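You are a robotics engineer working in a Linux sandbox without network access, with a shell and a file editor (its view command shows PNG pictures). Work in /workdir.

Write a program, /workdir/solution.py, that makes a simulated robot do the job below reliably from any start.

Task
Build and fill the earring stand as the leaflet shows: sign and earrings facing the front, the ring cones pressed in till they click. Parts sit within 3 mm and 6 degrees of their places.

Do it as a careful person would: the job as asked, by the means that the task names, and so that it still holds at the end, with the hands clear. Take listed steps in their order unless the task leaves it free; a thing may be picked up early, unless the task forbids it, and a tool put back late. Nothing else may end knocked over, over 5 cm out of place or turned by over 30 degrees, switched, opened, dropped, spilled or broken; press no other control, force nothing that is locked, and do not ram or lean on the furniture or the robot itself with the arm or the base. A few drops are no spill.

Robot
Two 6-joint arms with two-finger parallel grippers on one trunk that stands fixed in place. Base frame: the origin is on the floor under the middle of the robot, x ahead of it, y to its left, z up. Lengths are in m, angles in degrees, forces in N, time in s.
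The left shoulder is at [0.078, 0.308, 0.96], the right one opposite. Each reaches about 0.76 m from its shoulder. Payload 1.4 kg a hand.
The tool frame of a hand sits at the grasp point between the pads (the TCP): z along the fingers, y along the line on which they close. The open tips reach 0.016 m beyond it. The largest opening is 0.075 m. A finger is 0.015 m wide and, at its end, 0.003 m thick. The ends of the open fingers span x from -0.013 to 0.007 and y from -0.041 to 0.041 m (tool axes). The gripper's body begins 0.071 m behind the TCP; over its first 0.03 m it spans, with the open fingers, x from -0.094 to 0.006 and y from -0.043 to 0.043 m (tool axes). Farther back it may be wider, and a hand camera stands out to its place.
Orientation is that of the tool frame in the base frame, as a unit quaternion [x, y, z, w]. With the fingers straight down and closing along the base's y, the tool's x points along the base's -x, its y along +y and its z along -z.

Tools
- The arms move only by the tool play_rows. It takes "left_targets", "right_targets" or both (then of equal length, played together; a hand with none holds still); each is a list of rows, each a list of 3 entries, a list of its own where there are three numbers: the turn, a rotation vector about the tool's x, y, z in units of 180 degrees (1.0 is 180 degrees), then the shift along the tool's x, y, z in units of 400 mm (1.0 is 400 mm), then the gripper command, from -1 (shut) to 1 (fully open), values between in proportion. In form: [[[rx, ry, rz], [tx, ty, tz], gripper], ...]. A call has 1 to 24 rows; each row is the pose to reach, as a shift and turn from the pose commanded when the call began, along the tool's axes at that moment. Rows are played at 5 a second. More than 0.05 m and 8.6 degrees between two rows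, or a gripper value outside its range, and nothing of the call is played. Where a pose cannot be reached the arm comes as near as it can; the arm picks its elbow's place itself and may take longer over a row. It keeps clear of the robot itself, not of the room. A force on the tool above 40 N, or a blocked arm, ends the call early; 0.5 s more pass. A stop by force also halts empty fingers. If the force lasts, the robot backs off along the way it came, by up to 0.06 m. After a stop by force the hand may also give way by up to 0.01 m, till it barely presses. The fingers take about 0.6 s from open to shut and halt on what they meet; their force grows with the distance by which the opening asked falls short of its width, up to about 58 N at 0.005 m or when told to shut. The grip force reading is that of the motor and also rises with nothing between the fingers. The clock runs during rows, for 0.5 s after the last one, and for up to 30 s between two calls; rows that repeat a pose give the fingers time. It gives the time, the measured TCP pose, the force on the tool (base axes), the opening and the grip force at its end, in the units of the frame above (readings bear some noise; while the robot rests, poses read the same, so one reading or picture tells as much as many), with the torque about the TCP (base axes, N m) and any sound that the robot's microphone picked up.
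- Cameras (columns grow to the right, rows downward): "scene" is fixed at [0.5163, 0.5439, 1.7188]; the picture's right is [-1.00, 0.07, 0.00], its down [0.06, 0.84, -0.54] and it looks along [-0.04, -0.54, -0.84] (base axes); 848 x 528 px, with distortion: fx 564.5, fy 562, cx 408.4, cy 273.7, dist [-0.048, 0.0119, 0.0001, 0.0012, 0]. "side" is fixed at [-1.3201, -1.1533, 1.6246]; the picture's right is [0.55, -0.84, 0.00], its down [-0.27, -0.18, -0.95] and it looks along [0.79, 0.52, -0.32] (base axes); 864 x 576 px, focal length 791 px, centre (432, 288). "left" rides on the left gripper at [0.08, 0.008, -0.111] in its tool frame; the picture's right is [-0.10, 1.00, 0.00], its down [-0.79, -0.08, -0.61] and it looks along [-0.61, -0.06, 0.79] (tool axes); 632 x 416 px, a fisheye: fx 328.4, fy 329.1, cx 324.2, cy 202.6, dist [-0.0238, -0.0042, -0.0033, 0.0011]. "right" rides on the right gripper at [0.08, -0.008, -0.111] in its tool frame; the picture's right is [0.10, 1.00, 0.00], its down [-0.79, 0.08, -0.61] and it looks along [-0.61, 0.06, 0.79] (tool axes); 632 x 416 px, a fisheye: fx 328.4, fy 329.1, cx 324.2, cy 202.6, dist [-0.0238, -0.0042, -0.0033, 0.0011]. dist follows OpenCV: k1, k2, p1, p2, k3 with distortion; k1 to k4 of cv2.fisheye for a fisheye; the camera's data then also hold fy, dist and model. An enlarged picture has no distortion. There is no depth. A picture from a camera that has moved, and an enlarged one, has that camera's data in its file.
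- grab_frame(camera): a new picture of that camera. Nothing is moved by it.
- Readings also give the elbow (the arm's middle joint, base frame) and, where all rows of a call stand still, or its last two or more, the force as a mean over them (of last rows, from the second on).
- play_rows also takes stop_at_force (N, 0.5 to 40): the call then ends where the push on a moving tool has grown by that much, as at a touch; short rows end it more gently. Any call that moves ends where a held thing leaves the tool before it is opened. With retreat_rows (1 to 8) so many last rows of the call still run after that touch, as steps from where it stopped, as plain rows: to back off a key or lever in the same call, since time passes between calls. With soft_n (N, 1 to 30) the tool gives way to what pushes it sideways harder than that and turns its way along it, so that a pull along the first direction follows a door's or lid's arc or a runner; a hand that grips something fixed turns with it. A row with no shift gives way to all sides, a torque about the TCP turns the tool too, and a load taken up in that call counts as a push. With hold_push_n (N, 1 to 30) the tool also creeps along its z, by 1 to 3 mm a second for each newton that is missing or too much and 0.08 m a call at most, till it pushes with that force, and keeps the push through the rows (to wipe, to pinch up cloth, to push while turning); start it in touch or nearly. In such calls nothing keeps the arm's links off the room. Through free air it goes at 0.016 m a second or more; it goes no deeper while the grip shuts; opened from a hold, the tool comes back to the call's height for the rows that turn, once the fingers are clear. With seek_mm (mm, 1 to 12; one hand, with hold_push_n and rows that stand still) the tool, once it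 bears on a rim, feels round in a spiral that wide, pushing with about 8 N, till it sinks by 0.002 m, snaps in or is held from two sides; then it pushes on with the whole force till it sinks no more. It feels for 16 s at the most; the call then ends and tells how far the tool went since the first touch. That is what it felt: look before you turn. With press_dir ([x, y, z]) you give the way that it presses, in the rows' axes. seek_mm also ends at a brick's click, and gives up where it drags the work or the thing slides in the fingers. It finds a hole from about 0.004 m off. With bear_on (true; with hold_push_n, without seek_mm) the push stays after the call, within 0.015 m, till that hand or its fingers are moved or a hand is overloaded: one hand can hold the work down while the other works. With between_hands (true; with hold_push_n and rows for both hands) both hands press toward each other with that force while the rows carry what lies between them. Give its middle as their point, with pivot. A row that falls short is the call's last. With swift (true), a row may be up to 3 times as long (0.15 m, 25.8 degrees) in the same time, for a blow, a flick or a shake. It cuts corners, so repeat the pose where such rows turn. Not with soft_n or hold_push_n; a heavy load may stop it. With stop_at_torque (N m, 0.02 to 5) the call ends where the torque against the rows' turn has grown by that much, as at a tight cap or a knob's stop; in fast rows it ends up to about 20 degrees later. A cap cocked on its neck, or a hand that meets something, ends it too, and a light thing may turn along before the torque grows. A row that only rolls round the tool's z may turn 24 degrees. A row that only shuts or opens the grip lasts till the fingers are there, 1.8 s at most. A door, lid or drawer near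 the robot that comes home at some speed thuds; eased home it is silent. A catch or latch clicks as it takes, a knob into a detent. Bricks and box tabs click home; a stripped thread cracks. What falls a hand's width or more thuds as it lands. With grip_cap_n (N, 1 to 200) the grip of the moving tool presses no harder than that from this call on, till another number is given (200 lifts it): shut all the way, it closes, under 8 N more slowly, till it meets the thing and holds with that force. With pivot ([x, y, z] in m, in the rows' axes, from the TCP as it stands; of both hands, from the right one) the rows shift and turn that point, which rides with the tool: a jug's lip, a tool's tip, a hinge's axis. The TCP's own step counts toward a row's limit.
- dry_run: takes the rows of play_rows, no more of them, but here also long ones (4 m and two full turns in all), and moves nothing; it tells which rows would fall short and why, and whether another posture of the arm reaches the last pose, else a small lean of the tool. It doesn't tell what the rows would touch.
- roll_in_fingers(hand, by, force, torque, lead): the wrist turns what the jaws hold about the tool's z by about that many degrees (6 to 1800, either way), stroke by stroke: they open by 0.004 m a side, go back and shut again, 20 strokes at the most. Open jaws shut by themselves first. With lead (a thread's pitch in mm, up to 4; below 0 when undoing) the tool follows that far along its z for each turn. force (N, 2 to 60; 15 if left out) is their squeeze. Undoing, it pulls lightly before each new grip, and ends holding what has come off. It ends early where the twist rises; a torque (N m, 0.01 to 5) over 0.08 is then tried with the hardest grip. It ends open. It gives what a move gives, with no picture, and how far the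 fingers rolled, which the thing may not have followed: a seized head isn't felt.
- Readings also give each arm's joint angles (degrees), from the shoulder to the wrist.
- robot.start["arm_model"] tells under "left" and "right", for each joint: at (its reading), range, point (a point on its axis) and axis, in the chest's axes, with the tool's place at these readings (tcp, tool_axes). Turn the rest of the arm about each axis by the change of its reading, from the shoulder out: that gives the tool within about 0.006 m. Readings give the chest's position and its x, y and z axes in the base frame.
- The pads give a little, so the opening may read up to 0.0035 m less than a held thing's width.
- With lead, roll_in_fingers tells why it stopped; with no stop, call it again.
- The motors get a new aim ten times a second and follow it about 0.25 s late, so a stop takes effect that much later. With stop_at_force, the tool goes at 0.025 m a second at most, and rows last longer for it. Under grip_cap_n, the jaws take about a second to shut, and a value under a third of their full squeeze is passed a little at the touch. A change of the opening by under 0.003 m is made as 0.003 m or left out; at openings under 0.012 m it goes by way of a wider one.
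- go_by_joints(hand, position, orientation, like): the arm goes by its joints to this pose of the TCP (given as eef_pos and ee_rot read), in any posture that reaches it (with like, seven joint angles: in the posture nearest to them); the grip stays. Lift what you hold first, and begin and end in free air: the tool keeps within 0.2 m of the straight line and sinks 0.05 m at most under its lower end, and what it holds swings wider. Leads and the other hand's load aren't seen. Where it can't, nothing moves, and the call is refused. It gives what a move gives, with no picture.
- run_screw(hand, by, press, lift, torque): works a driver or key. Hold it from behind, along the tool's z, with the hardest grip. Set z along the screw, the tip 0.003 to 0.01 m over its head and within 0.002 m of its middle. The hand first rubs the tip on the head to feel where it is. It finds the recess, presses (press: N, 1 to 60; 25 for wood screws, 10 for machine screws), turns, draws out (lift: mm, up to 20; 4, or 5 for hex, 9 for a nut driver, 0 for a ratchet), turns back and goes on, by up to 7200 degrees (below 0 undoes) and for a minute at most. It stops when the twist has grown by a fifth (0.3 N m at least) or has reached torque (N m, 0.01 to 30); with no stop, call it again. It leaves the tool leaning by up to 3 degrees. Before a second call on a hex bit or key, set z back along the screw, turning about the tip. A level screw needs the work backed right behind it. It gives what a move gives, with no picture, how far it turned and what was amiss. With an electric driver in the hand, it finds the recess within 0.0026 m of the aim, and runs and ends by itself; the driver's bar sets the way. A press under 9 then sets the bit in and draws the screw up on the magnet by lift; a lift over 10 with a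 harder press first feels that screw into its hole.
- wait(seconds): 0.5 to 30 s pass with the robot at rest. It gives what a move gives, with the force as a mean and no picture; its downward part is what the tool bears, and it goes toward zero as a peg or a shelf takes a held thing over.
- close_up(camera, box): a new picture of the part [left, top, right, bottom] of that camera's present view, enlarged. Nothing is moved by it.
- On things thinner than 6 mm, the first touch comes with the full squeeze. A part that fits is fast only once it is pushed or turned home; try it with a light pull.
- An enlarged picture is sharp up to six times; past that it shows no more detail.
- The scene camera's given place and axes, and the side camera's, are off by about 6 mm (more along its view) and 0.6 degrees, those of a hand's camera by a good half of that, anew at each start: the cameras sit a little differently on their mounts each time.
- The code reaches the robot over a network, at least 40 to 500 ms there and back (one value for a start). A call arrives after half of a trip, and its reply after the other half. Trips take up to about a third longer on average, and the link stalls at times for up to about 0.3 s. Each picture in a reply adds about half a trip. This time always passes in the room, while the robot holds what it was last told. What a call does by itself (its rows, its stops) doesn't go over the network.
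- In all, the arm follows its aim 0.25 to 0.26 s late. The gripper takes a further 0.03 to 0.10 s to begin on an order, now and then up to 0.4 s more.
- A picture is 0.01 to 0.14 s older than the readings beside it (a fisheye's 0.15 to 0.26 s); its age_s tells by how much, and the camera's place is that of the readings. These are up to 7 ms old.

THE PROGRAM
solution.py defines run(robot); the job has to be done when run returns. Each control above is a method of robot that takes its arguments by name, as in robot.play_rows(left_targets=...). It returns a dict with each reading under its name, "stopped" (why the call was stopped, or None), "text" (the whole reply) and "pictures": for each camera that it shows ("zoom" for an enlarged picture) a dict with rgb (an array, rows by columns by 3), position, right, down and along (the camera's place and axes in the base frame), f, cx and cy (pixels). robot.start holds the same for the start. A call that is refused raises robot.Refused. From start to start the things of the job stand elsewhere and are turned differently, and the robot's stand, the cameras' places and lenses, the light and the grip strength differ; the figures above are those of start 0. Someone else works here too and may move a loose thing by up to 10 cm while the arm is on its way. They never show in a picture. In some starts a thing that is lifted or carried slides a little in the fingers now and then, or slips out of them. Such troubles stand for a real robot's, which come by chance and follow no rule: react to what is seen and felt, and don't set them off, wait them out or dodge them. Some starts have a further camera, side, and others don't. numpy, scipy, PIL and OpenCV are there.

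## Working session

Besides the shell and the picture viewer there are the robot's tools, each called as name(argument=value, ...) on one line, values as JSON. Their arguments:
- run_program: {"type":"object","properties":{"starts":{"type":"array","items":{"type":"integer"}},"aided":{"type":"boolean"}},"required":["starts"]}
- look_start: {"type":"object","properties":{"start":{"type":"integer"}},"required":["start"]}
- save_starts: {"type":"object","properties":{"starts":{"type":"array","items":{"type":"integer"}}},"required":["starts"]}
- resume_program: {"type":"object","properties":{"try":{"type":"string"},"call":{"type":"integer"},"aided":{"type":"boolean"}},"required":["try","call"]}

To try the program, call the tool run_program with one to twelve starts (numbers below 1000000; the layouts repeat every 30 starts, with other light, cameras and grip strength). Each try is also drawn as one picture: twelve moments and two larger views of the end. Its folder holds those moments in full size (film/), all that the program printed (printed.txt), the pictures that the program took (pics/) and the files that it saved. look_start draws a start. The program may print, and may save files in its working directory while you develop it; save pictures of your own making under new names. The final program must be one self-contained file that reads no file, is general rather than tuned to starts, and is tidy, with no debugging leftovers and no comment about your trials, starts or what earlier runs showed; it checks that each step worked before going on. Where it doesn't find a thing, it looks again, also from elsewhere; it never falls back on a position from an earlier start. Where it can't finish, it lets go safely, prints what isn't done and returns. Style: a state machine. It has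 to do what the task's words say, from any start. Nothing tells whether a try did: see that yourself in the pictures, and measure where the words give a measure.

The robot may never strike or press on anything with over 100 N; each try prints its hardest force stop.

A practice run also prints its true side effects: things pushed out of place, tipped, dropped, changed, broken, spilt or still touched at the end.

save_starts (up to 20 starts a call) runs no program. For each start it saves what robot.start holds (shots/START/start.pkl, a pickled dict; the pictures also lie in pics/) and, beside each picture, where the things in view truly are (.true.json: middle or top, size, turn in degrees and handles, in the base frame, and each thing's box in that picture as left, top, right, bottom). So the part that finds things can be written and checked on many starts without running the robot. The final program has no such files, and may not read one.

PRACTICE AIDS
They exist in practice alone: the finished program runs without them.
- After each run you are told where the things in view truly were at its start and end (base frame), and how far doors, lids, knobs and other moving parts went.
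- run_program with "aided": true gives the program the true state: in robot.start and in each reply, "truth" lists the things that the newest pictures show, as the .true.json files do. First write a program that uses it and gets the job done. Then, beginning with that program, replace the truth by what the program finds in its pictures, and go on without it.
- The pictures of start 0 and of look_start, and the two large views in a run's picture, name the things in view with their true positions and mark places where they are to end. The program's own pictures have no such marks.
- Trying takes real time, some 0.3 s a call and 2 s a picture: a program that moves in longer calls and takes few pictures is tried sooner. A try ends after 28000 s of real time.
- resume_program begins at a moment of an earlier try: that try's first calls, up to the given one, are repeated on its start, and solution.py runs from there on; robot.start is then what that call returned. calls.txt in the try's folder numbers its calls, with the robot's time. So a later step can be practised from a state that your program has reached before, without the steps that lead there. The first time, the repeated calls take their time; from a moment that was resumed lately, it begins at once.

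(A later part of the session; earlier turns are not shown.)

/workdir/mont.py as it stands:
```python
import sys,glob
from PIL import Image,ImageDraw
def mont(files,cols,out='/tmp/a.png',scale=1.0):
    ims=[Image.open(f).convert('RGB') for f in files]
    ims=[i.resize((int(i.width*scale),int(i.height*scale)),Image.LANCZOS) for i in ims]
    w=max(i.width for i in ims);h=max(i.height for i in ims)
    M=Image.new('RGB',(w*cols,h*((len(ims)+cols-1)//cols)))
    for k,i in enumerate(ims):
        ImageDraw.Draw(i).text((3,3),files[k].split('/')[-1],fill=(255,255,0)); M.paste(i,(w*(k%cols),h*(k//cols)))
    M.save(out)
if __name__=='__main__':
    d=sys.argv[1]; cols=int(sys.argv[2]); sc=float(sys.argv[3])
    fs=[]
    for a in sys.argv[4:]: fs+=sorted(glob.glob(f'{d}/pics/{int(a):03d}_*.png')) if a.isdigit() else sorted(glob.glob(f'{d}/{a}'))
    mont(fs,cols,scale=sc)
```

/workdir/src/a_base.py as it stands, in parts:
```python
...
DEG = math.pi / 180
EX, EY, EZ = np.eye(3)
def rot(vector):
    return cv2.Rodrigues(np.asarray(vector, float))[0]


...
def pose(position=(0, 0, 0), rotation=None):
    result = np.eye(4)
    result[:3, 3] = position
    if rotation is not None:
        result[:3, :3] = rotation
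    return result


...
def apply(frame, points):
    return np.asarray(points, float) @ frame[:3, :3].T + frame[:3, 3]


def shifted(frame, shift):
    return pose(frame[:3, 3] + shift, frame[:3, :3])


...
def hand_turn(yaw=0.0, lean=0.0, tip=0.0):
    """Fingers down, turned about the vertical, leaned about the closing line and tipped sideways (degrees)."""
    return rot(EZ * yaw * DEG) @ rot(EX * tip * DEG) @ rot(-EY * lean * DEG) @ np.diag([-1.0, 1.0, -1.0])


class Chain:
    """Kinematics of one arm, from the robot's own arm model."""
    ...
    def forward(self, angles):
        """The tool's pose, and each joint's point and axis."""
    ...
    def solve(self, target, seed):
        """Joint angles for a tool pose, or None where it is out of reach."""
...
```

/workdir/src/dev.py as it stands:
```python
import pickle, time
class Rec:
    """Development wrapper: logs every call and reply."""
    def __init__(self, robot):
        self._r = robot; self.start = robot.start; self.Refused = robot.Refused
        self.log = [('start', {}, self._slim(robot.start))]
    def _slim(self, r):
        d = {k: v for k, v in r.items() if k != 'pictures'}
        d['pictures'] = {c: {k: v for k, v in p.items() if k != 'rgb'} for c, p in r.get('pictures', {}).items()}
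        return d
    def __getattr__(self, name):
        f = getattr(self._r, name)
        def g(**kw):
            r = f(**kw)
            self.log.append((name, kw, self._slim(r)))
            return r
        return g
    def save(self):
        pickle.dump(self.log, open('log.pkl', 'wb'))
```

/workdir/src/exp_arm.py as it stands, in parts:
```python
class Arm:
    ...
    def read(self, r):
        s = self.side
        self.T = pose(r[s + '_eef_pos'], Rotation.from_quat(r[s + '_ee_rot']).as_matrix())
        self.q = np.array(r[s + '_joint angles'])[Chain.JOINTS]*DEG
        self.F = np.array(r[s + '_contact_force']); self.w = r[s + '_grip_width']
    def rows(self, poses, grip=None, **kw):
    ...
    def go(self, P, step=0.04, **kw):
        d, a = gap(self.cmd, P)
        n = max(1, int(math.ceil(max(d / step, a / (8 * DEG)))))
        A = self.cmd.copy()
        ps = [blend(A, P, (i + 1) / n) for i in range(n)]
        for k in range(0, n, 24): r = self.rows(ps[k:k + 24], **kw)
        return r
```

View /tmp/a.png

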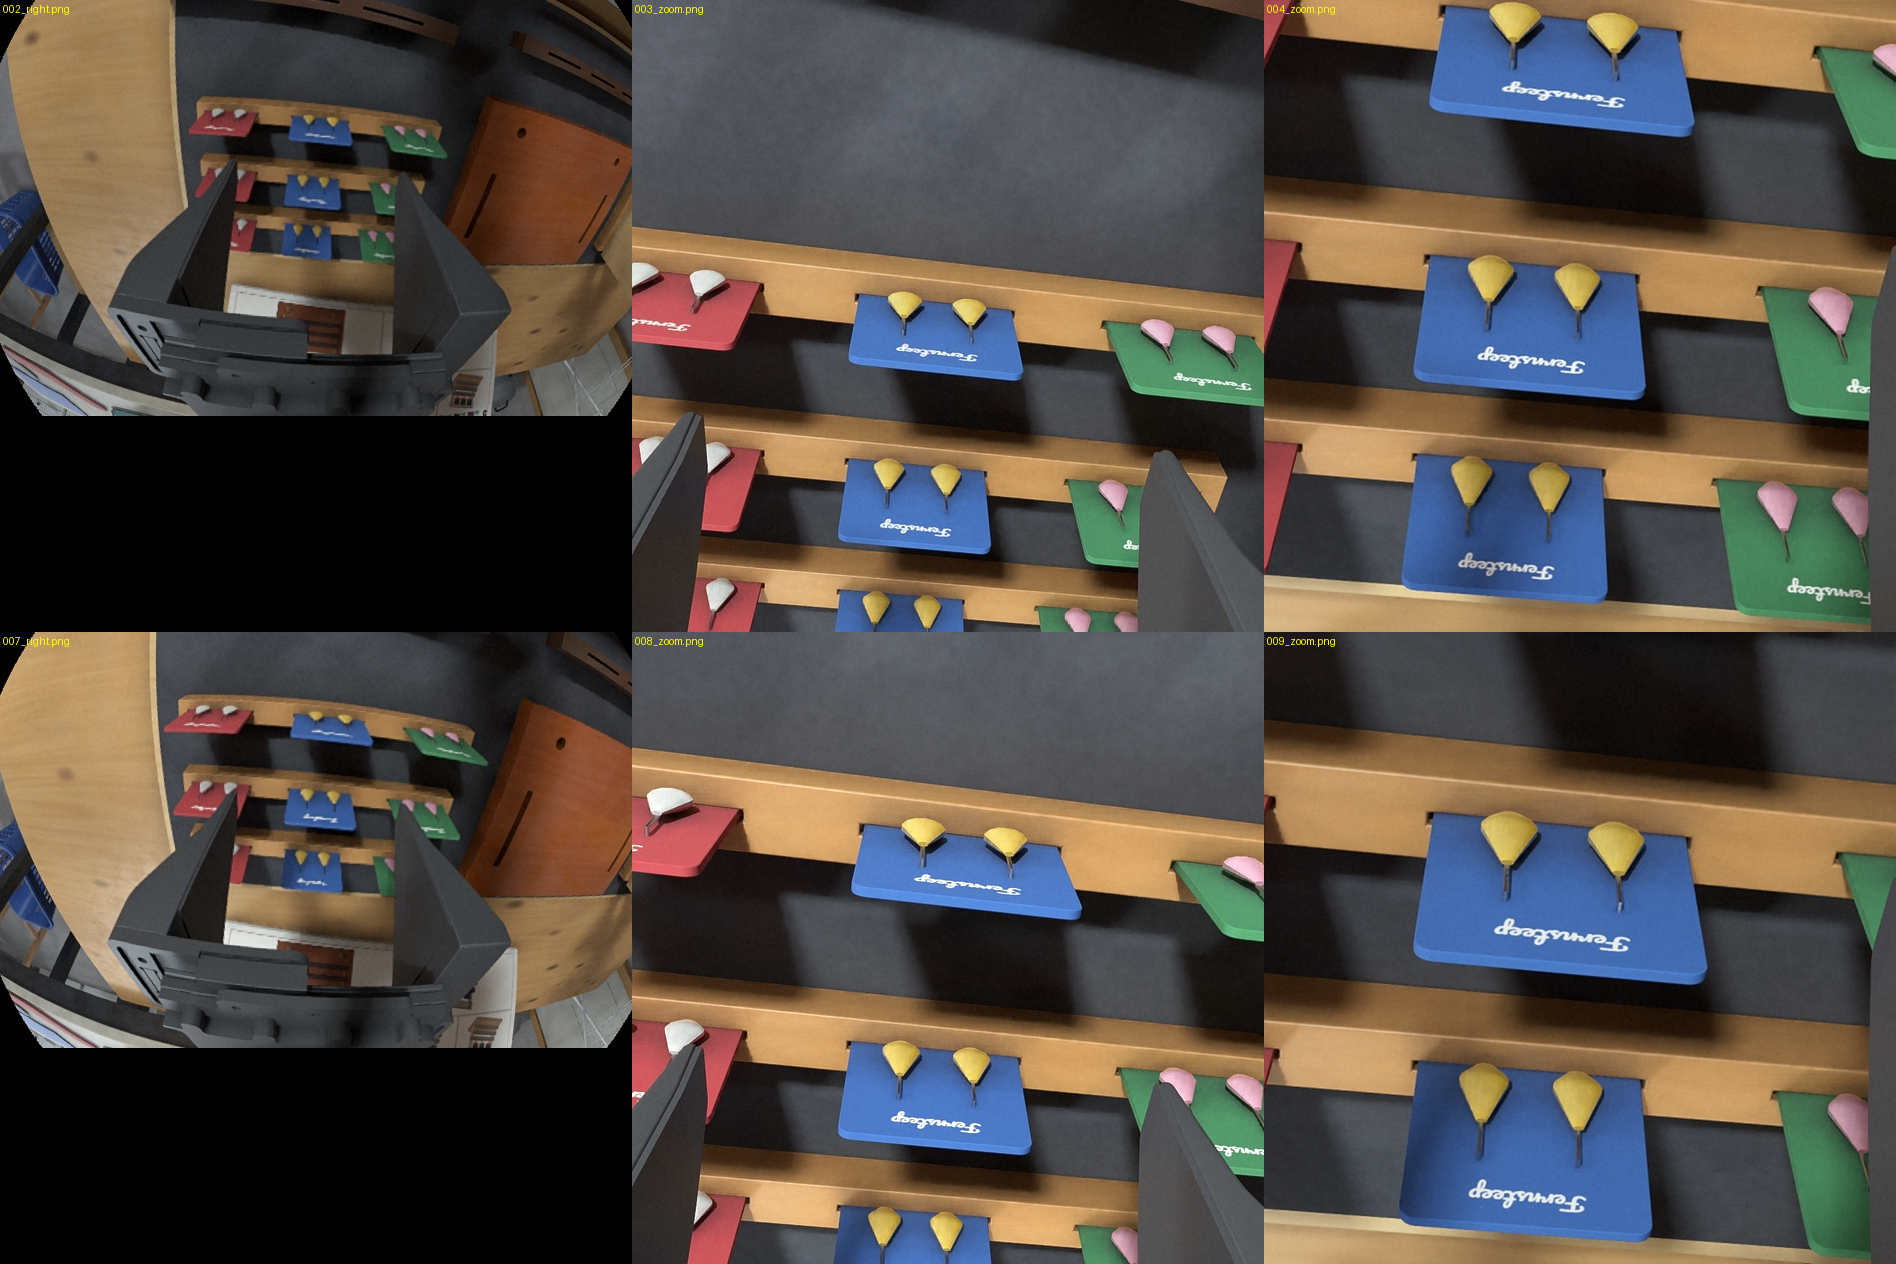

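```bash
cd /workdir; python3 mont.py runs/006_start4 3 0.9 20 21 22 27 28 29 13 14 30
```

```text
(no output)
```

View /tmp/a.png

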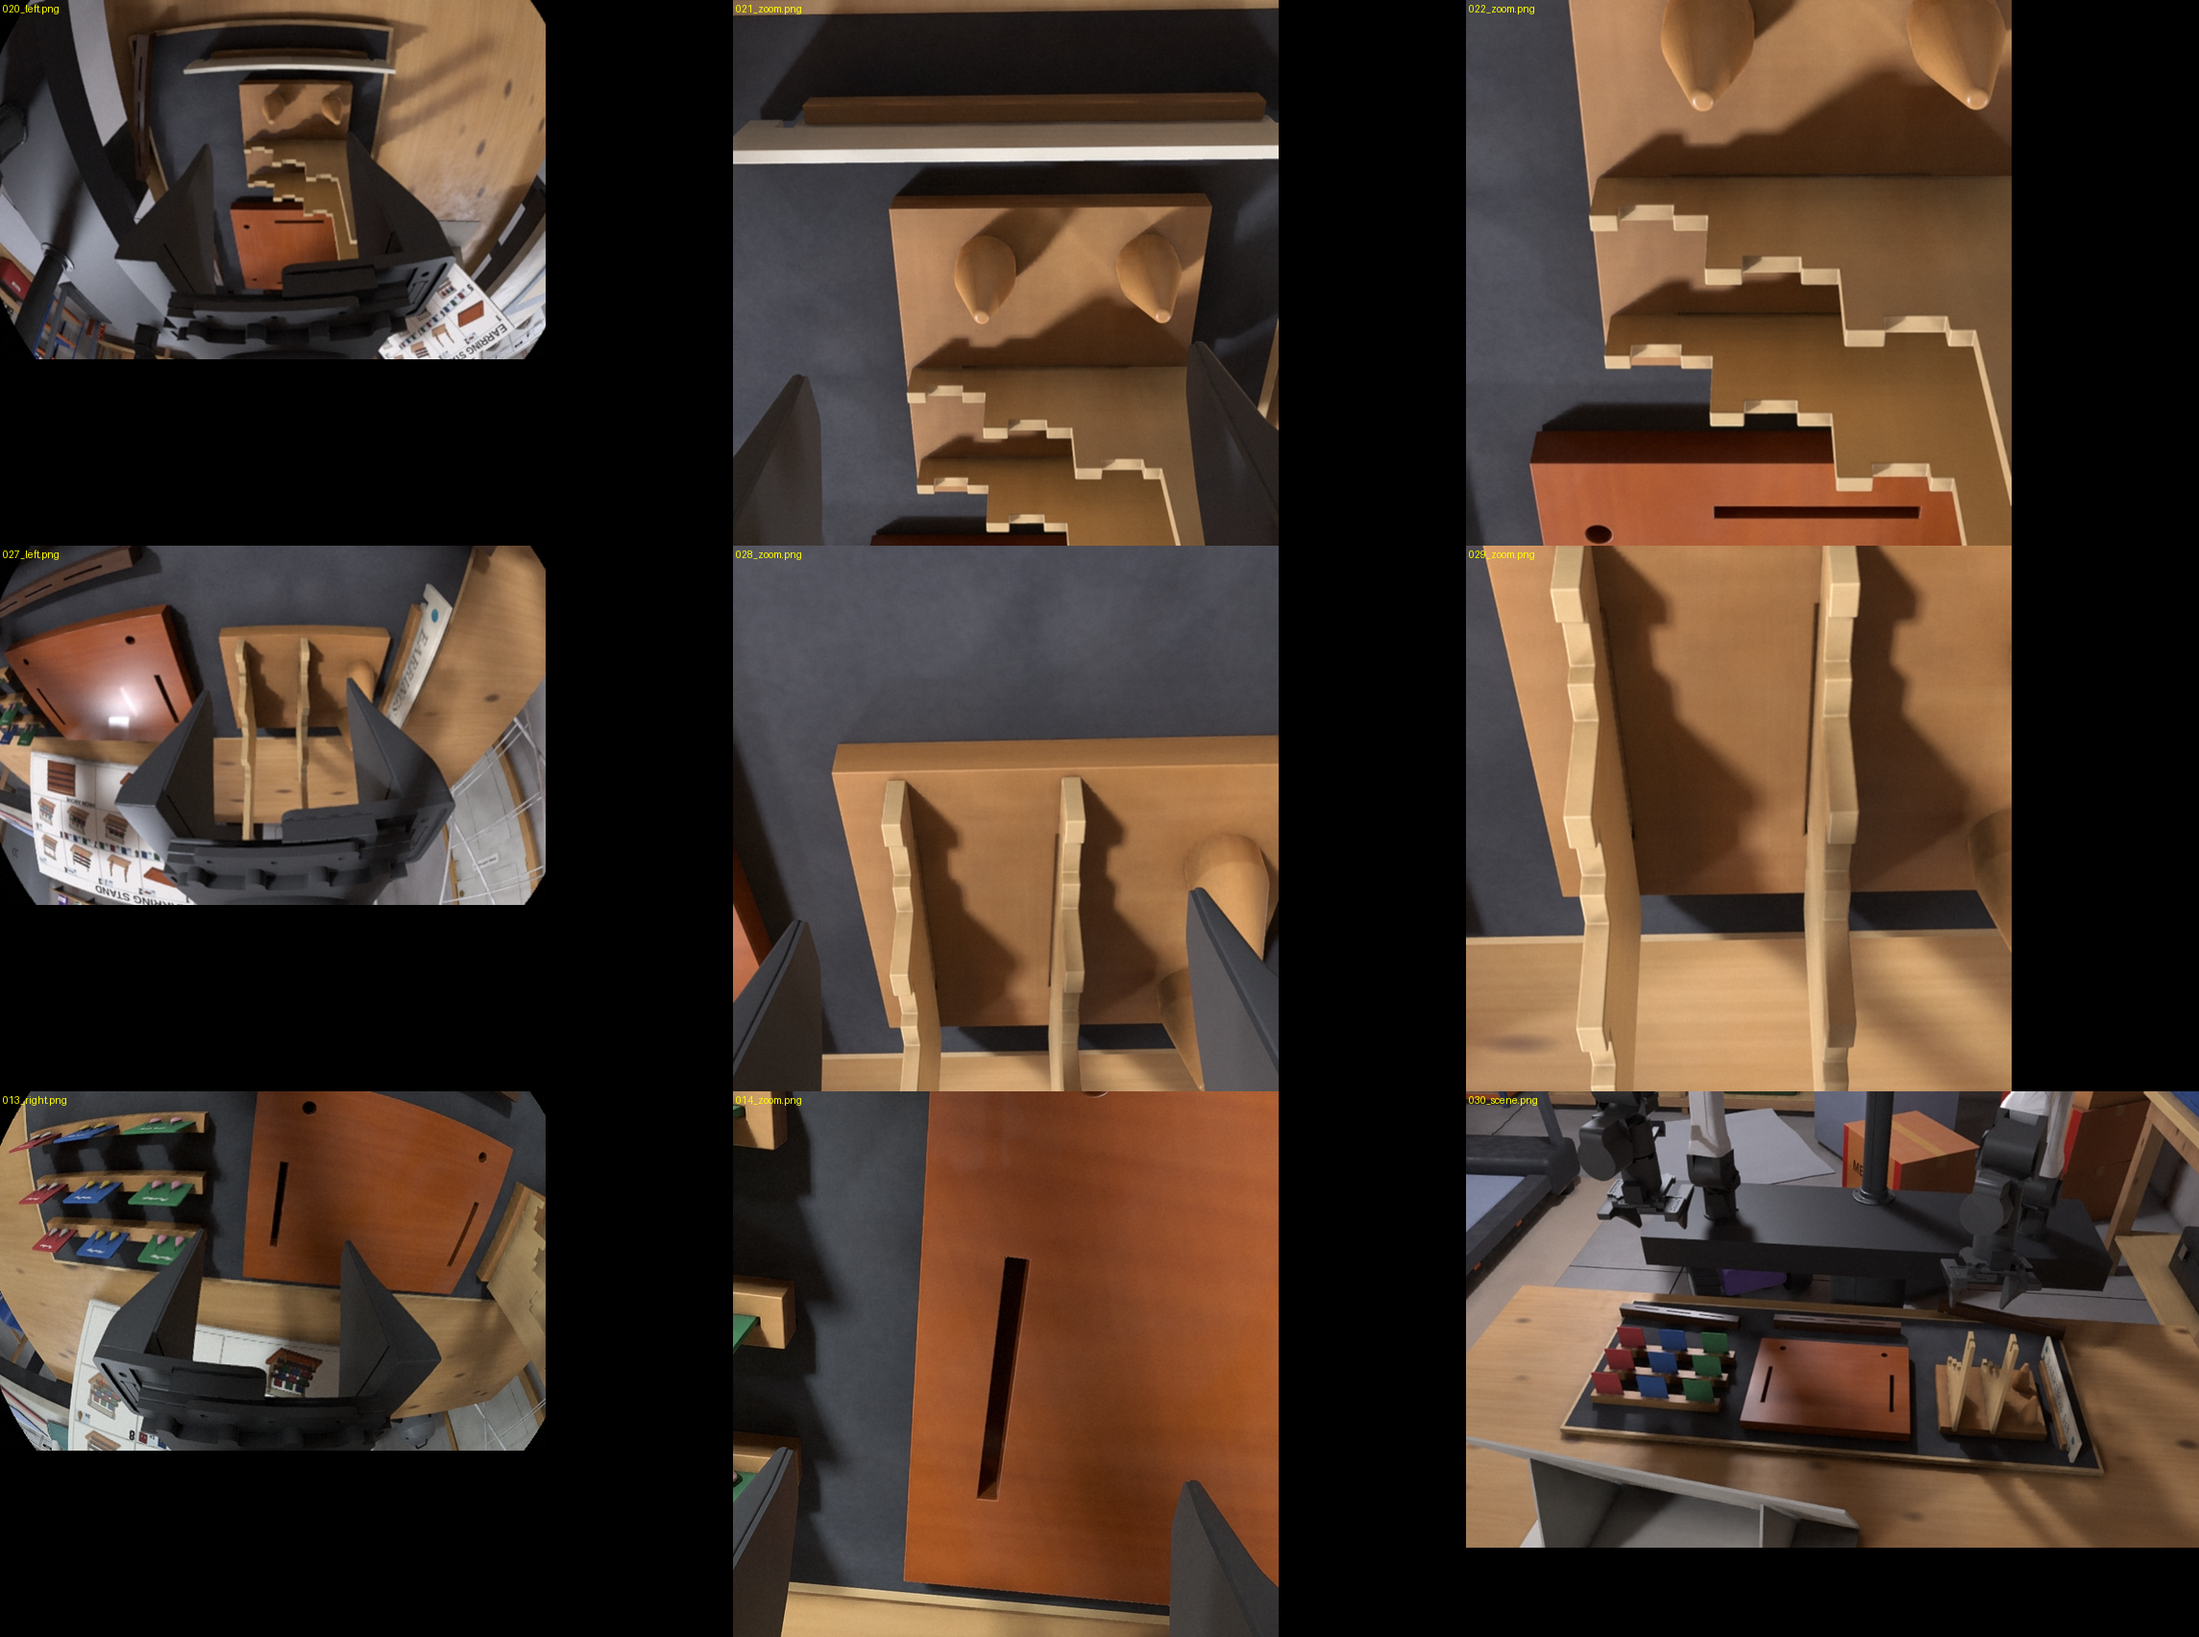

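```bash
cd /workdir; cat > bp.py <<'E'
import json,numpy as np
np.set_printoptions(precision=1,suppress=True,linewidth=200)
def bp(f,pts,axis,val):
    c=json.load(open(f)); out=[]
    for u,v in pts:
        d=np.array(c['along'])+(u-c['cx'])/c['f']*np.array(c['right'])+(v-c['cy'])/c['f']*np.array(c['down'])
        p=np.array(c['position']); t=(val-p[axis])/d[axis]; out.append((p+t*d)*1000)
    return np.array(out)
E
python3 mont.py runs/004_start0 2 1 4 5; python3 - <<'E'
from PIL import Image
a=Image.open('/workdir/runs/004_start0/pics/006_zoom.png').crop((400,50,700,470)).resize((900,1260),Image.LANCZOS); a.save('/tmp/b.png')
E
```

```text
(no output)
```

View /tmp/a.png

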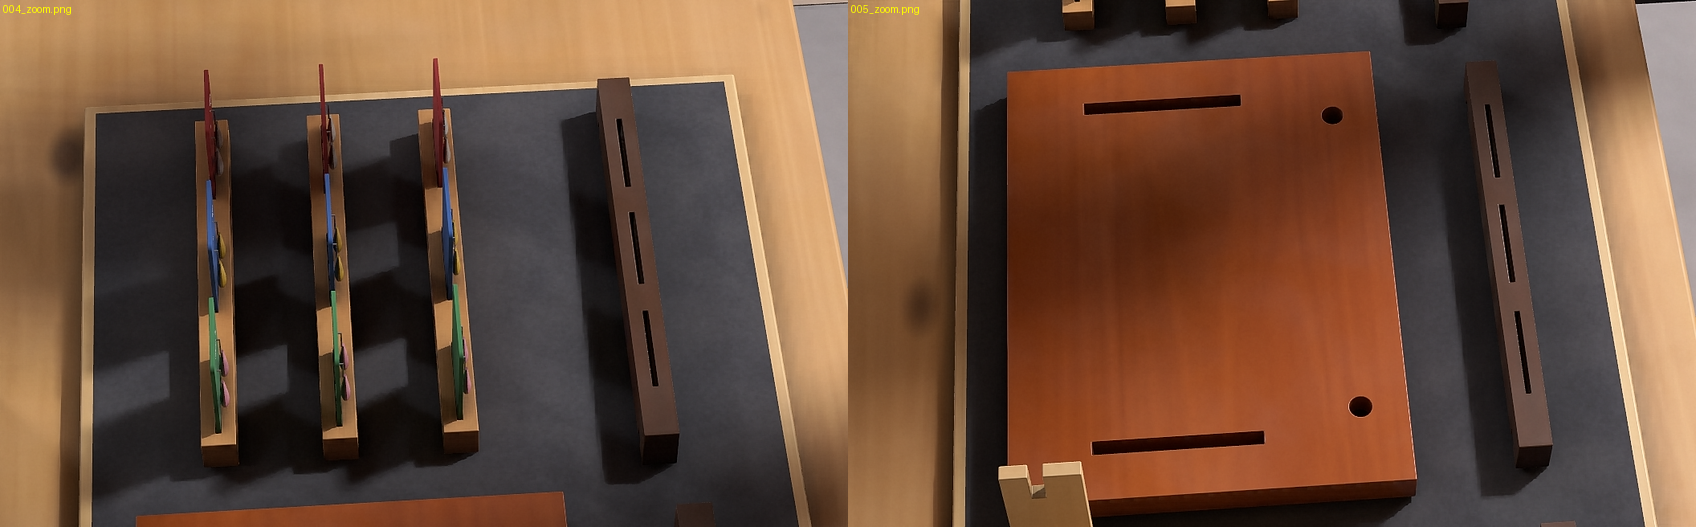

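View /tmp/b.png

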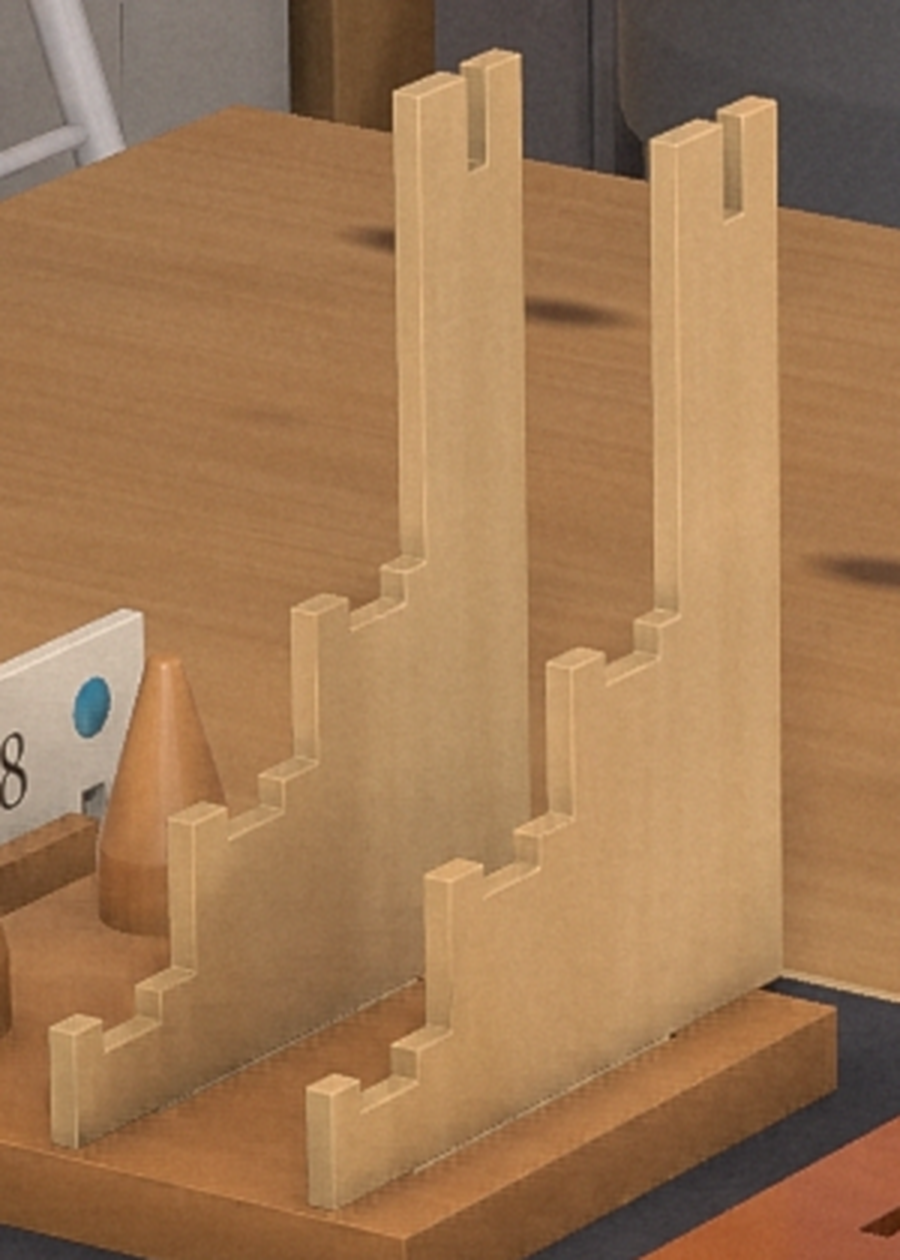

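```bash
cd /workdir; python3 - <<'E'
from bp import *
P='runs/004_start0/pics/'
pts=[(333,1207),(330,1095),(359,1084),(360,1113),(417,1089),(417,1050),(452,1036),(451,882),(483,868),(484,899),(540,872),(539,834),(574,820),(572,668),(603,655),(605,686),(659,661),(657,626),(680,616),(676,148),(716,128),(722,223),(743,212),(741,116),(777,100),(782,972),(415,1171),(674,1038)]
pts=[(400+u/3-0.33,50+v/3-0.33) for u,v in pts]
a=bp(P+'006_zoom.json',pts,1,0.137); print('cheek',(a-[a[0,0],0,a[0,2]])[:,[0,2]].tolist().__repr__()[:0]); print(a[0]); print((a-a[0])[:,[0,2]].round(1).tolist())
print('holder vertical',bp(P+'006_zoom.json',[(678.5,384),(678.5,412)],1,0.117))
print('base',bp(P+'005_zoom.json',[(160,72),(522,52),(568,479),(236,104),(393,95),(393,105),(237,115),(243,443),(415,431),(416,443),(244,455),(484,116),(512,407),(501,407),(524,407)],2,0.770))
print('rail',bp(P+'005_zoom.json',[(617,63),(648,61),(704,445),(669,447),(637,104),(642,104),(651,177),(651,205),(664,282),(667,311),(683,393)],2,0.774))
print('strips',bp(P+'004_zoom.json',[(196,122),(229,120),(238,444),(202,446),(307,116),(340,114),(358,437),(323,439),(419,111),(451,109),(478,430),(443,432)],2,0.766))
print('tray',bp(P+'004_zoom.json',[(86,108),(734,74),(96,114),(724,82)],2,0.755))
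print('holder',bp(P+'003_zoom.json',[(304,433),(565,415),(540,139),(350,380),(485,372)],2,0.768))
print('conetop',bp(P+'003_zoom.json',[(345,352),(485,342)],2,0.818))
print('sign',bp(P+'003_zoom.json',[(220,480),(682,446),(220,488),(684,453)],2,0.798))
print('signface',bp(P+'006_zoom.json',[(189,375),(191,445),(208,438),(207,416),(221,411),(447,256),(222,418),(231,420),(231,441)],1,0.3025))
print('cone',bp(P+'006_zoom.json',[(375,305),(385,305),(355,368),(402,368),(356,390),(403,390)],1,0.25))
E
```

```text
cheek 
[479.9 137.  752.4]
[[0.0, 0.0], [-0.4, 21.0], [8.3, 20.2], [8.5, 14.8], [25.7, 13.7], [25.9, 20.9], [36.5, 20.1], [36.8, 48.8], [46.6, 48.4], [46.8, 42.6], [64.1, 42.3], [63.9, 49.5], [74.8, 48.8], [74.6, 77.4], [84.3, 76.9], [84.9, 71.0], [101.9, 70.7], [101.4, 77.4], [108.7, 77.2], [108.3, 164.5], [121.0, 164.9], [122.7, 146.9], [129.4, 147.2], [128.9, 165.1], [140.5, 165.2], [141.2, -0.7], [24.8, -1.4], [106.0, -2.4]]
holder vertical [[608.7 117.  753.7]
 [608.7 117.  737.5]]
base [[ 619.2 -158.6  770. ]
 [ 431.7 -157.7  770. ]
 [ 432.1   87.8  770. ]
 [ 580.5 -135.5  770. ]
 [ 500.1 -135.3  770. ]
 [ 500.4 -129.   770. ]
 [ 580.1 -128.6  770. ]
 [ 581.2   58.3  770. ]
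 [ 500.9   57.9  770. ]
 [ 500.8   64.2  770. ]
 [ 580.9   64.5  770. ]
 [ 454.6 -118.8  770. ]
 [ 454.6   48.6  770. ]
 [ 459.8   48.3  770. ]
 [ 449.    49.   770. ]]
rail [[ 383.8 -144.2  774. ]
 [ 367.7 -144.3  774. ]
 [ 367.9   77.   774. ]
 [ 384.2   76.8  774. ]
 [ 376.5 -117.7  774. ]
 [ 374.  -117.5  774. ]
 [ 374.7  -72.9  774. ]
 [ 376.7  -56.4  774. ]
 [ 375.7  -11.8  774. ]
 [ 376.2    4.4  774. ]
 [ 374.1   49.2  774. ]]
strips [[ 590.2 -397.5  766. ]
 [ 574.2 -397.7  766. ]
 [ 574.3 -198.2  766. ]
 [ 590.4 -198.2  766. ]
 [ 536.1 -397.6  766. ]
 [ 520.  -397.7  766. ]
 [ 520.5 -198.2  766. ]
 [ 536.2 -198.2  766. ]
 [ 481.3 -396.9  766. ]
 [ 465.6 -397.1  766. ]
 [ 466.5 -198.2  766. ]
 [ 482.3 -198.2  766. ]]
tray [[ 645.3 -421.9  755. ]
 [ 322.4 -421.6  755. ]
 [ 640.3 -417.4  755. ]
 [ 328.  -416.5  755. ]]
holder [[598.4 286.  768. ]
 [464.4 286.7 768. ]
 [464.3 133.4 768. ]
 [574.2 260.6 768. ]
 [503.9 261.5 768. ]]
conetop [[573.2 261.4 818. ]
 [503.6 261.4 818. ]]
sign [[637.1 313.8 798. ]
 [409.9 314.1 798. ]
 [637.1 317.6 798. ]
 [409.3 317.5 798. ]]
signface [[420.7 302.5 780. ]
 [420.1 302.5 740.6]
 [434.4 302.5 739.9]
 [434.2 302.5 752.5]
 [446.  302.5 751.6]
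 [651.6 302.5 779.7]
 [446.6 302.5 747.4]
 [454.1 302.5 743.8]
 [453.5 302.5 731.9]]
cone [[514.7 250.  801.3]
 [523.5 250.  798.7]
 [495.8 250.  771.2]
 [537.4 250.  758.2]
 [496.1 250.  758.5]
 [537.9 250.  745.3]]
```

```bash
cd /workdir; cat > /tmp/t.py <<'E'
exec(open('/workdir/src/a_base.py').read())
import pickle
d=pickle.load(open('/workdir/shots/0/start.pkl','rb'))
ch={s:Chain(d['arm_model'][s],pose(d['chest position'])) for s in ('left','right')}
c=ch['right']; T,p,a=c.forward(np.array([0,90,2,0,90,0])*DEG); print(p.round(4),T.round(3))
seeds=[np.array([0,30,80,70,90,0])*DEG,np.array([20,50,50,0,60,90])*DEG,np.array([20,50,50,0,60,-90])*DEG]
def ok(s,P):
    return any(ch[s].solve(P,sd) is not None for sd in seeds)
def t(s,p,yaw,tip=0):
    r=''.join('#' if ok(s,pose(p,rot(-EY*tip*DEG)@hand_turn(yaw,l))) else '.' for l in range(-90,91,10))
    return r[:9]+'|'+r[9]+'|'+r[10:]
for name,x,z in (('topcard',.568,.905),('midcard',.53,.877),('lowcard',.492,.85),('toprail',.568,.858),('sign',.6,.95)):
  for y in (-0.16,-0.1,-0.05,0,0.06):
    print(name,y,'camlow',t('right',(x,y,z),90),'camhigh',t('right',(x,y,z),-90),'tip12 low',t('right',(x,y,z),90,12),'edge',t('right',(x,y,z),0))
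E
python3 /tmp/t.py
```

```text
[[ 0.0601 -0.3001  0.9191]
 [ 0.0801 -0.3001  0.96  ]
 [ 0.3441 -0.3001  0.96  ]
 [ 0.5911 -0.3001  1.0115]
 [ 0.6665 -0.3002  1.0483]
 [ 0.7003 -0.3001  1.0076]] [[-0.035  0.     0.999  0.83 ]
 [-0.     1.    -0.    -0.3  ]
 [-0.999 -0.    -0.035  0.959]
 [ 0.     0.     0.     1.   ]]
topcard -0.16 camlow .........|.|...#####. camhigh ..######.|.|......... tip12 low .........|#|########. edge .........|.|.########
topcard -0.1 camlow .........|.|....##### camhigh .######..|.|......... tip12 low .........|.|######### edge .........|.|..#######
topcard -0.05 camlow .........|.|....##### camhigh ..#####..|.|......... tip12 low .........|.|.######## edge .........|.|..#######
topcard 0 camlow .........|.|.....#### camhigh ...###...|.|......... tip12 low .........|.|...###### edge .........|.|...######
topcard 0.06 camlow .........|.|.....#### camhigh .........|.|......... tip12 low .........|.|....##### edge .........|.|....#####
midcard -0.16 camlow .........|#|########. camhigh .########|#|#........ tip12 low .......##|#|########. edge .........|.|#########
midcard -0.1 camlow .........|.|.######## camhigh .########|#|......... tip12 low ........#|#|######### edge .........|.|.########
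midcard -0.05 camlow .........|.|..####### camhigh ..#######|.|......... tip12 low .........|#|######### edge .........|.|.########
midcard 0 camlow .........|.|...###### camhigh ....####.|.|......... tip12 low .........|.|.######## edge .........|.|..#######
midcard 0.06 camlow .........|.|....##### camhigh .........|.|......... tip12 low .........|.|..####### edge .........|.|...######
lowcard -0.16 camlow .......##|#|########. camhigh .########|#|###...... tip12 low .....####|#|########. edge .........|#|########.
lowcard -0.1 camlow ........#|#|######### camhigh .########|#|##....... tip12 low .......##|#|######### edge .........|#|########.
lowcard -0.05 camlow .........|.|######### camhigh ...######|#|......... tip12 low ........#|#|######### edge .........|.|#########
lowcard 0 camlow .........|.|.######## camhigh ....####.|.|......... tip12 low .........|#|######### edge .........|.|.########
lowcard 0.06 camlow .........|.|..####### camhigh .........|.|......... tip12 low .........|.|.######## edge .........|.|..#######
toprail -0.16 camlow .........|.|..######. camhigh .########|.|......... tip12 low ........#|#|########. edge .........|.|.########
toprail -0.1 camlow .........|.|...###### camhigh .#######.|.|......... tip12 low .........|.|######### edge .........|.|.########
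toprail -0.05 camlow .........|.|...###### camhigh ..######.|.|......... tip12 low .........|.|.######## edge .........|.|..#######
toprail 0 camlow .........|.|....##### camhigh ...####..|.|......... tip12 low .........|.|..####### edge .........|.|..#######
toprail 0.06 camlow .........|.|.....#### camhigh .........|.|......... tip12 low .........|.|...###### edge .........|.|....#####
sign -0.16 camlow .........|.|......... camhigh .........|.|......... tip12 low .........|.|...####.. edge .........|.|..#######
sign -0.1 camlow .........|.|.......## camhigh .##......|.|......... tip12 low .........|.|....##### edge .........|.|...######
sign -0.05 camlow .........|.|.......## camhigh ..#......|.|......... tip12 low .........|.|....##### edge .........|.|...######
sign 0 camlow .........|.|.......## camhigh .........|.|......... tip12 low .........|.|.....#### edge .........|.|....#####
sign 0.06 camlow .........|.|.......## camhigh .........|.|......... tip12 low .........|.|......### edge .........|.|.....####
```

```bash
cd /workdir; cat > /tmp/e2.py <<'E'
def run(robot):
    robot=Rec(robot)
    L,R=Arm(robot,'left'),Arm(robot,'right')
    c=robot.start['pictures']['side']
    def zoom(P,w=0.17):
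        d=P-c['position']; z=d@c['along']; u=c['cx']+c['f']*(d@c['right'])/z; v=c['cy']+c['f']*(d@c['down'])/z
        h=c['f']*w/z
        robot.close_up(camera='side',box=[int(u-h*1.5),int(v-h),int(u+h*1.5),int(v+h)])
    p=np.array([0.25,-0.55,0.97]); 
    v=p+[0,0,0.1]-c['position']; v/=np.linalg.norm(v)
    h=np.cross(v,EZ); h/=np.linalg.norm(h); dn=np.cross(v,h)
    for Rm in (np.array([-v,np.cross(dn,-v),dn]).T, np.array([np.cross(v,dn),v,dn]).T):
        P=pose(p,Rm)
        R.go(P,grip=1); R.rows([P]*3); zoom(apply(R.T,[-.03,0,-.09]),0.14)
        R.rows([P]*5,grip=-1); zoom(apply(R.T,[-.03,0,-.09]),0.14)
        print(R.T.round(3))
    R.go(pose((0.35,-0.3,0.92),hand_turn(0,0)))
    R.go(pose((0.46,-0.205,0.83),hand_turn(0,10)))
    R.go(pose((0.44,-0.195,0.80),hand_turn(0,10)))
    robot.close_up(camera='scene',box=[320,200,480,350])
    r=R.go(pose((0.44,-0.195,0.765),hand_turn(0,10)),step=0.005,stop_at_force=8); print(R.T[:3,3],R.F)
    R.go(shifted(R.cmd,[0,0,0.004])); print(R.T[:3,3],R.F)
    robot.close_up(camera='scene',box=[320,200,480,350])
    r=R.go(shifted(R.cmd,[0,0.045,0]),step=0.005,stop_at_force=15); print(R.T[:3,3],R.F)
    robot.close_up(camera='scene',box=[320,200,480,350])
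    R.go(shifted(R.cmd,[0,-0.01,0.05]))
    robot.save()
E
cat src/a_base.py src/dev.py src/exp_arm.py /tmp/e2.py > solution.py
```

```text
(no output)
```

run_program(starts=[0], aided=true)

```text
start 0: the program ran to its end; ended at 23 s after 20 calls; force stops 0; side effects: none; picture: runs/007_start0/film.png
truly, at the start (base frame, m): stepped cheek middle [0.538, 0.14, 0.843], turned -90.0 degrees; stepped cheek middle [0.538, 0.195, 0.843], turned -90.0 degrees; slotted card rail middle [0.37, 0.215, 0.763], turned -90.0 degrees; slotted card rail middle [0.375, -0.05, 0.763], turned -90.0 degrees; slotted card rail middle [0.385, -0.315, 0.763], turned -90.0 degrees; earring sign middle [0.525, 0.305, 0.777], turned 0.0 degrees; red earring card middle [0.472, -0.389, 0.783], turned -90.0 degrees; blue earring card middle [0.472, -0.317, 0.783], turned -90.0 degrees; green earring card middle [0.472, -0.245, 0.783], turned -90.0 degrees; green earring card middle [0.527, -0.245, 0.783], turned -90.0 degrees; red earring card middle [0.527, -0.389, 0.783], turned -90.0 degrees; blue earring card middle [0.527, -0.317, 0.783], turned -90.0 degrees; blue earring card middle [0.582, -0.317, 0.783], turned -90.0 degrees; green earring card middle [0.582, -0.245, 0.783], turned -90.0 degrees; red earring card middle [0.582, -0.389, 0.783], turned -90.0 degrees; ring cone middle [0.505, 0.25, 0.787], turned -90.0 degrees
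truly, at the end (base frame, m): stepped cheek middle [0.538, 0.14, 0.843], turned -90.0 degrees; stepped cheek middle [0.538, 0.195, 0.843], turned -90.0 degrees; slotted card rail middle [0.37, 0.215, 0.763], turned -90.0 degrees; slotted card rail middle [0.375, -0.05, 0.763], turned -90.0 degrees; slotted card rail middle [0.385, -0.315, 0.763], turned -90.0 degrees; earring sign middle [0.525, 0.305, 0.777], turned 0.0 degrees; red earring card middle [0.472, -0.389, 0.783], turned -90.0 degrees; blue earring card middle [0.472, -0.317, 0.783], turned -90.0 degrees; green earring card middle [0.472, -0.245, 0.783], turned -90.0 degrees; green earring card middle [0.527, -0.245, 0.783], turned -90.0 degrees; red earring card middle [0.527, -0.389, 0.783], turned -90.0 degrees; blue earring card middle [0.527, -0.317, 0.783], turned -90.0 degrees; blue earring card middle [0.582, -0.317, 0.783], turned -90.0 degrees; green earring card middle [0.582, -0.245, 0.783], turned -90.0 degrees; red earring card middle [0.582, -0.389, 0.783], turned -90.0 degrees; ring cone middle [0.505, 0.25, 0.787], turned -90.0 degrees
[[-0.887 -0.358 -0.293  0.248]
 [-0.341  0.934 -0.109 -0.548]
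 [ 0.313  0.004 -0.95   0.97 ]
 [ 0.     0.     0.     1.   ]]
[[-0.363  0.884 -0.296  0.25 ]
 [ 0.932  0.345 -0.111 -0.55 ]
 [ 0.004 -0.316 -0.949  0.969]
 [ 0.     0.     0.     1.   ]]
[ 0.4413 -0.194   0.7692] [-0.3  0.1  0.3]
[ 0.4408 -0.1945  0.7696] [-0.2 -0.7  0.3]
[ 0.439  -0.1721  0.7705] [-0.2 -5.   2.3]
```

```bash
cd /workdir; python3 mont.py runs/007_start0 2 1 'pics/00[1-9]_zoom.png' 'pics/01[0-2]_zoom.png'; ls runs/007_start0/pics/*zoom.png; python3 - <<'E'
import pickle
for n,k,r in pickle.load(open('runs/007_start0/log.pkl','rb'))[-5:]:
    print(n,[l for l in r['text'].split('\n') if not l.startswith(('left','chest'))])
E
```

```text
runs/007_start0/pics/003_zoom.png
runs/007_start0/pics/005_zoom.png
runs/007_start0/pics/009_zoom.png
runs/007_start0/pics/011_zoom.png
runs/007_start0/pics/016_zoom.png
runs/007_start0/pics/020_zoom.png
runs/007_start0/pics/022_zoom.png
play_rows ['t: 19.2', 'right_eef_pos: [0.4408, -0.1945, 0.7696]', 'right_ee_rot: [0.001, 0.996, 0.003, 0.088]', 'right_contact_force: [-0.2, -0.7, 0.3]', 'right_wrist_torque: [-0.02, -0.01, 0.0]', 'right_grip_width: 0.0', 'right_gripper_force: 43.4', 'right_joint angles: [14.8, 40.4, 0.0, 99.0, 30.8, 92.3, 14.7]', 'right_elbow: [0.245, -0.2511, 1.1609]', "right joints allow a turn about the tool's z of: [100.0, -140.0]"]
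close_up ['3.49 times; it has an f, cx and cy of its own']
play_rows ['t: 21.7', 'right_eef_pos: [0.439, -0.1721, 0.7705]', 'right_ee_rot: [0.002, 0.996, -0.034, 0.083]', 'right_contact_force: [-0.2, -5.0, 2.3]', 'right_wrist_torque: [0.08, -0.03, 0.05]', 'right_grip_width: 0.0', 'right_gripper_force: 43.6', 'right_joint angles: [19.4, 42.6, 0.0, 94.7, 35.0, 96.8, 19.1]', 'right_elbow: [0.2481, -0.2341, 1.1542]', "right joints allow a turn about the tool's z of: [100.0, -140.0]"]
close_up ['3.49 times; it has an f, cx and cy of its own']
play_rows ['t: 22.7', 'right_eef_pos: [0.4415, -0.1634, 0.8184]', 'right_ee_rot: [0.0, 0.996, -0.003, 0.088]', 'right_contact_force: [4.1, 0.8, -1.5]', 'right_wrist_torque: [-0.06, -0.04, -0.03]', 'right_grip_width: 0.0', 'right_gripper_force: 43.4', 'right_joint angles: [19.2, 37.0, 0.0, 92.1, 41.5, 93.7, 18.9]', 'right_elbow: [0.229, -0.241, 1.171]', "right joints allow a turn about the tool's z of: [100.0, -140.0]"]
```

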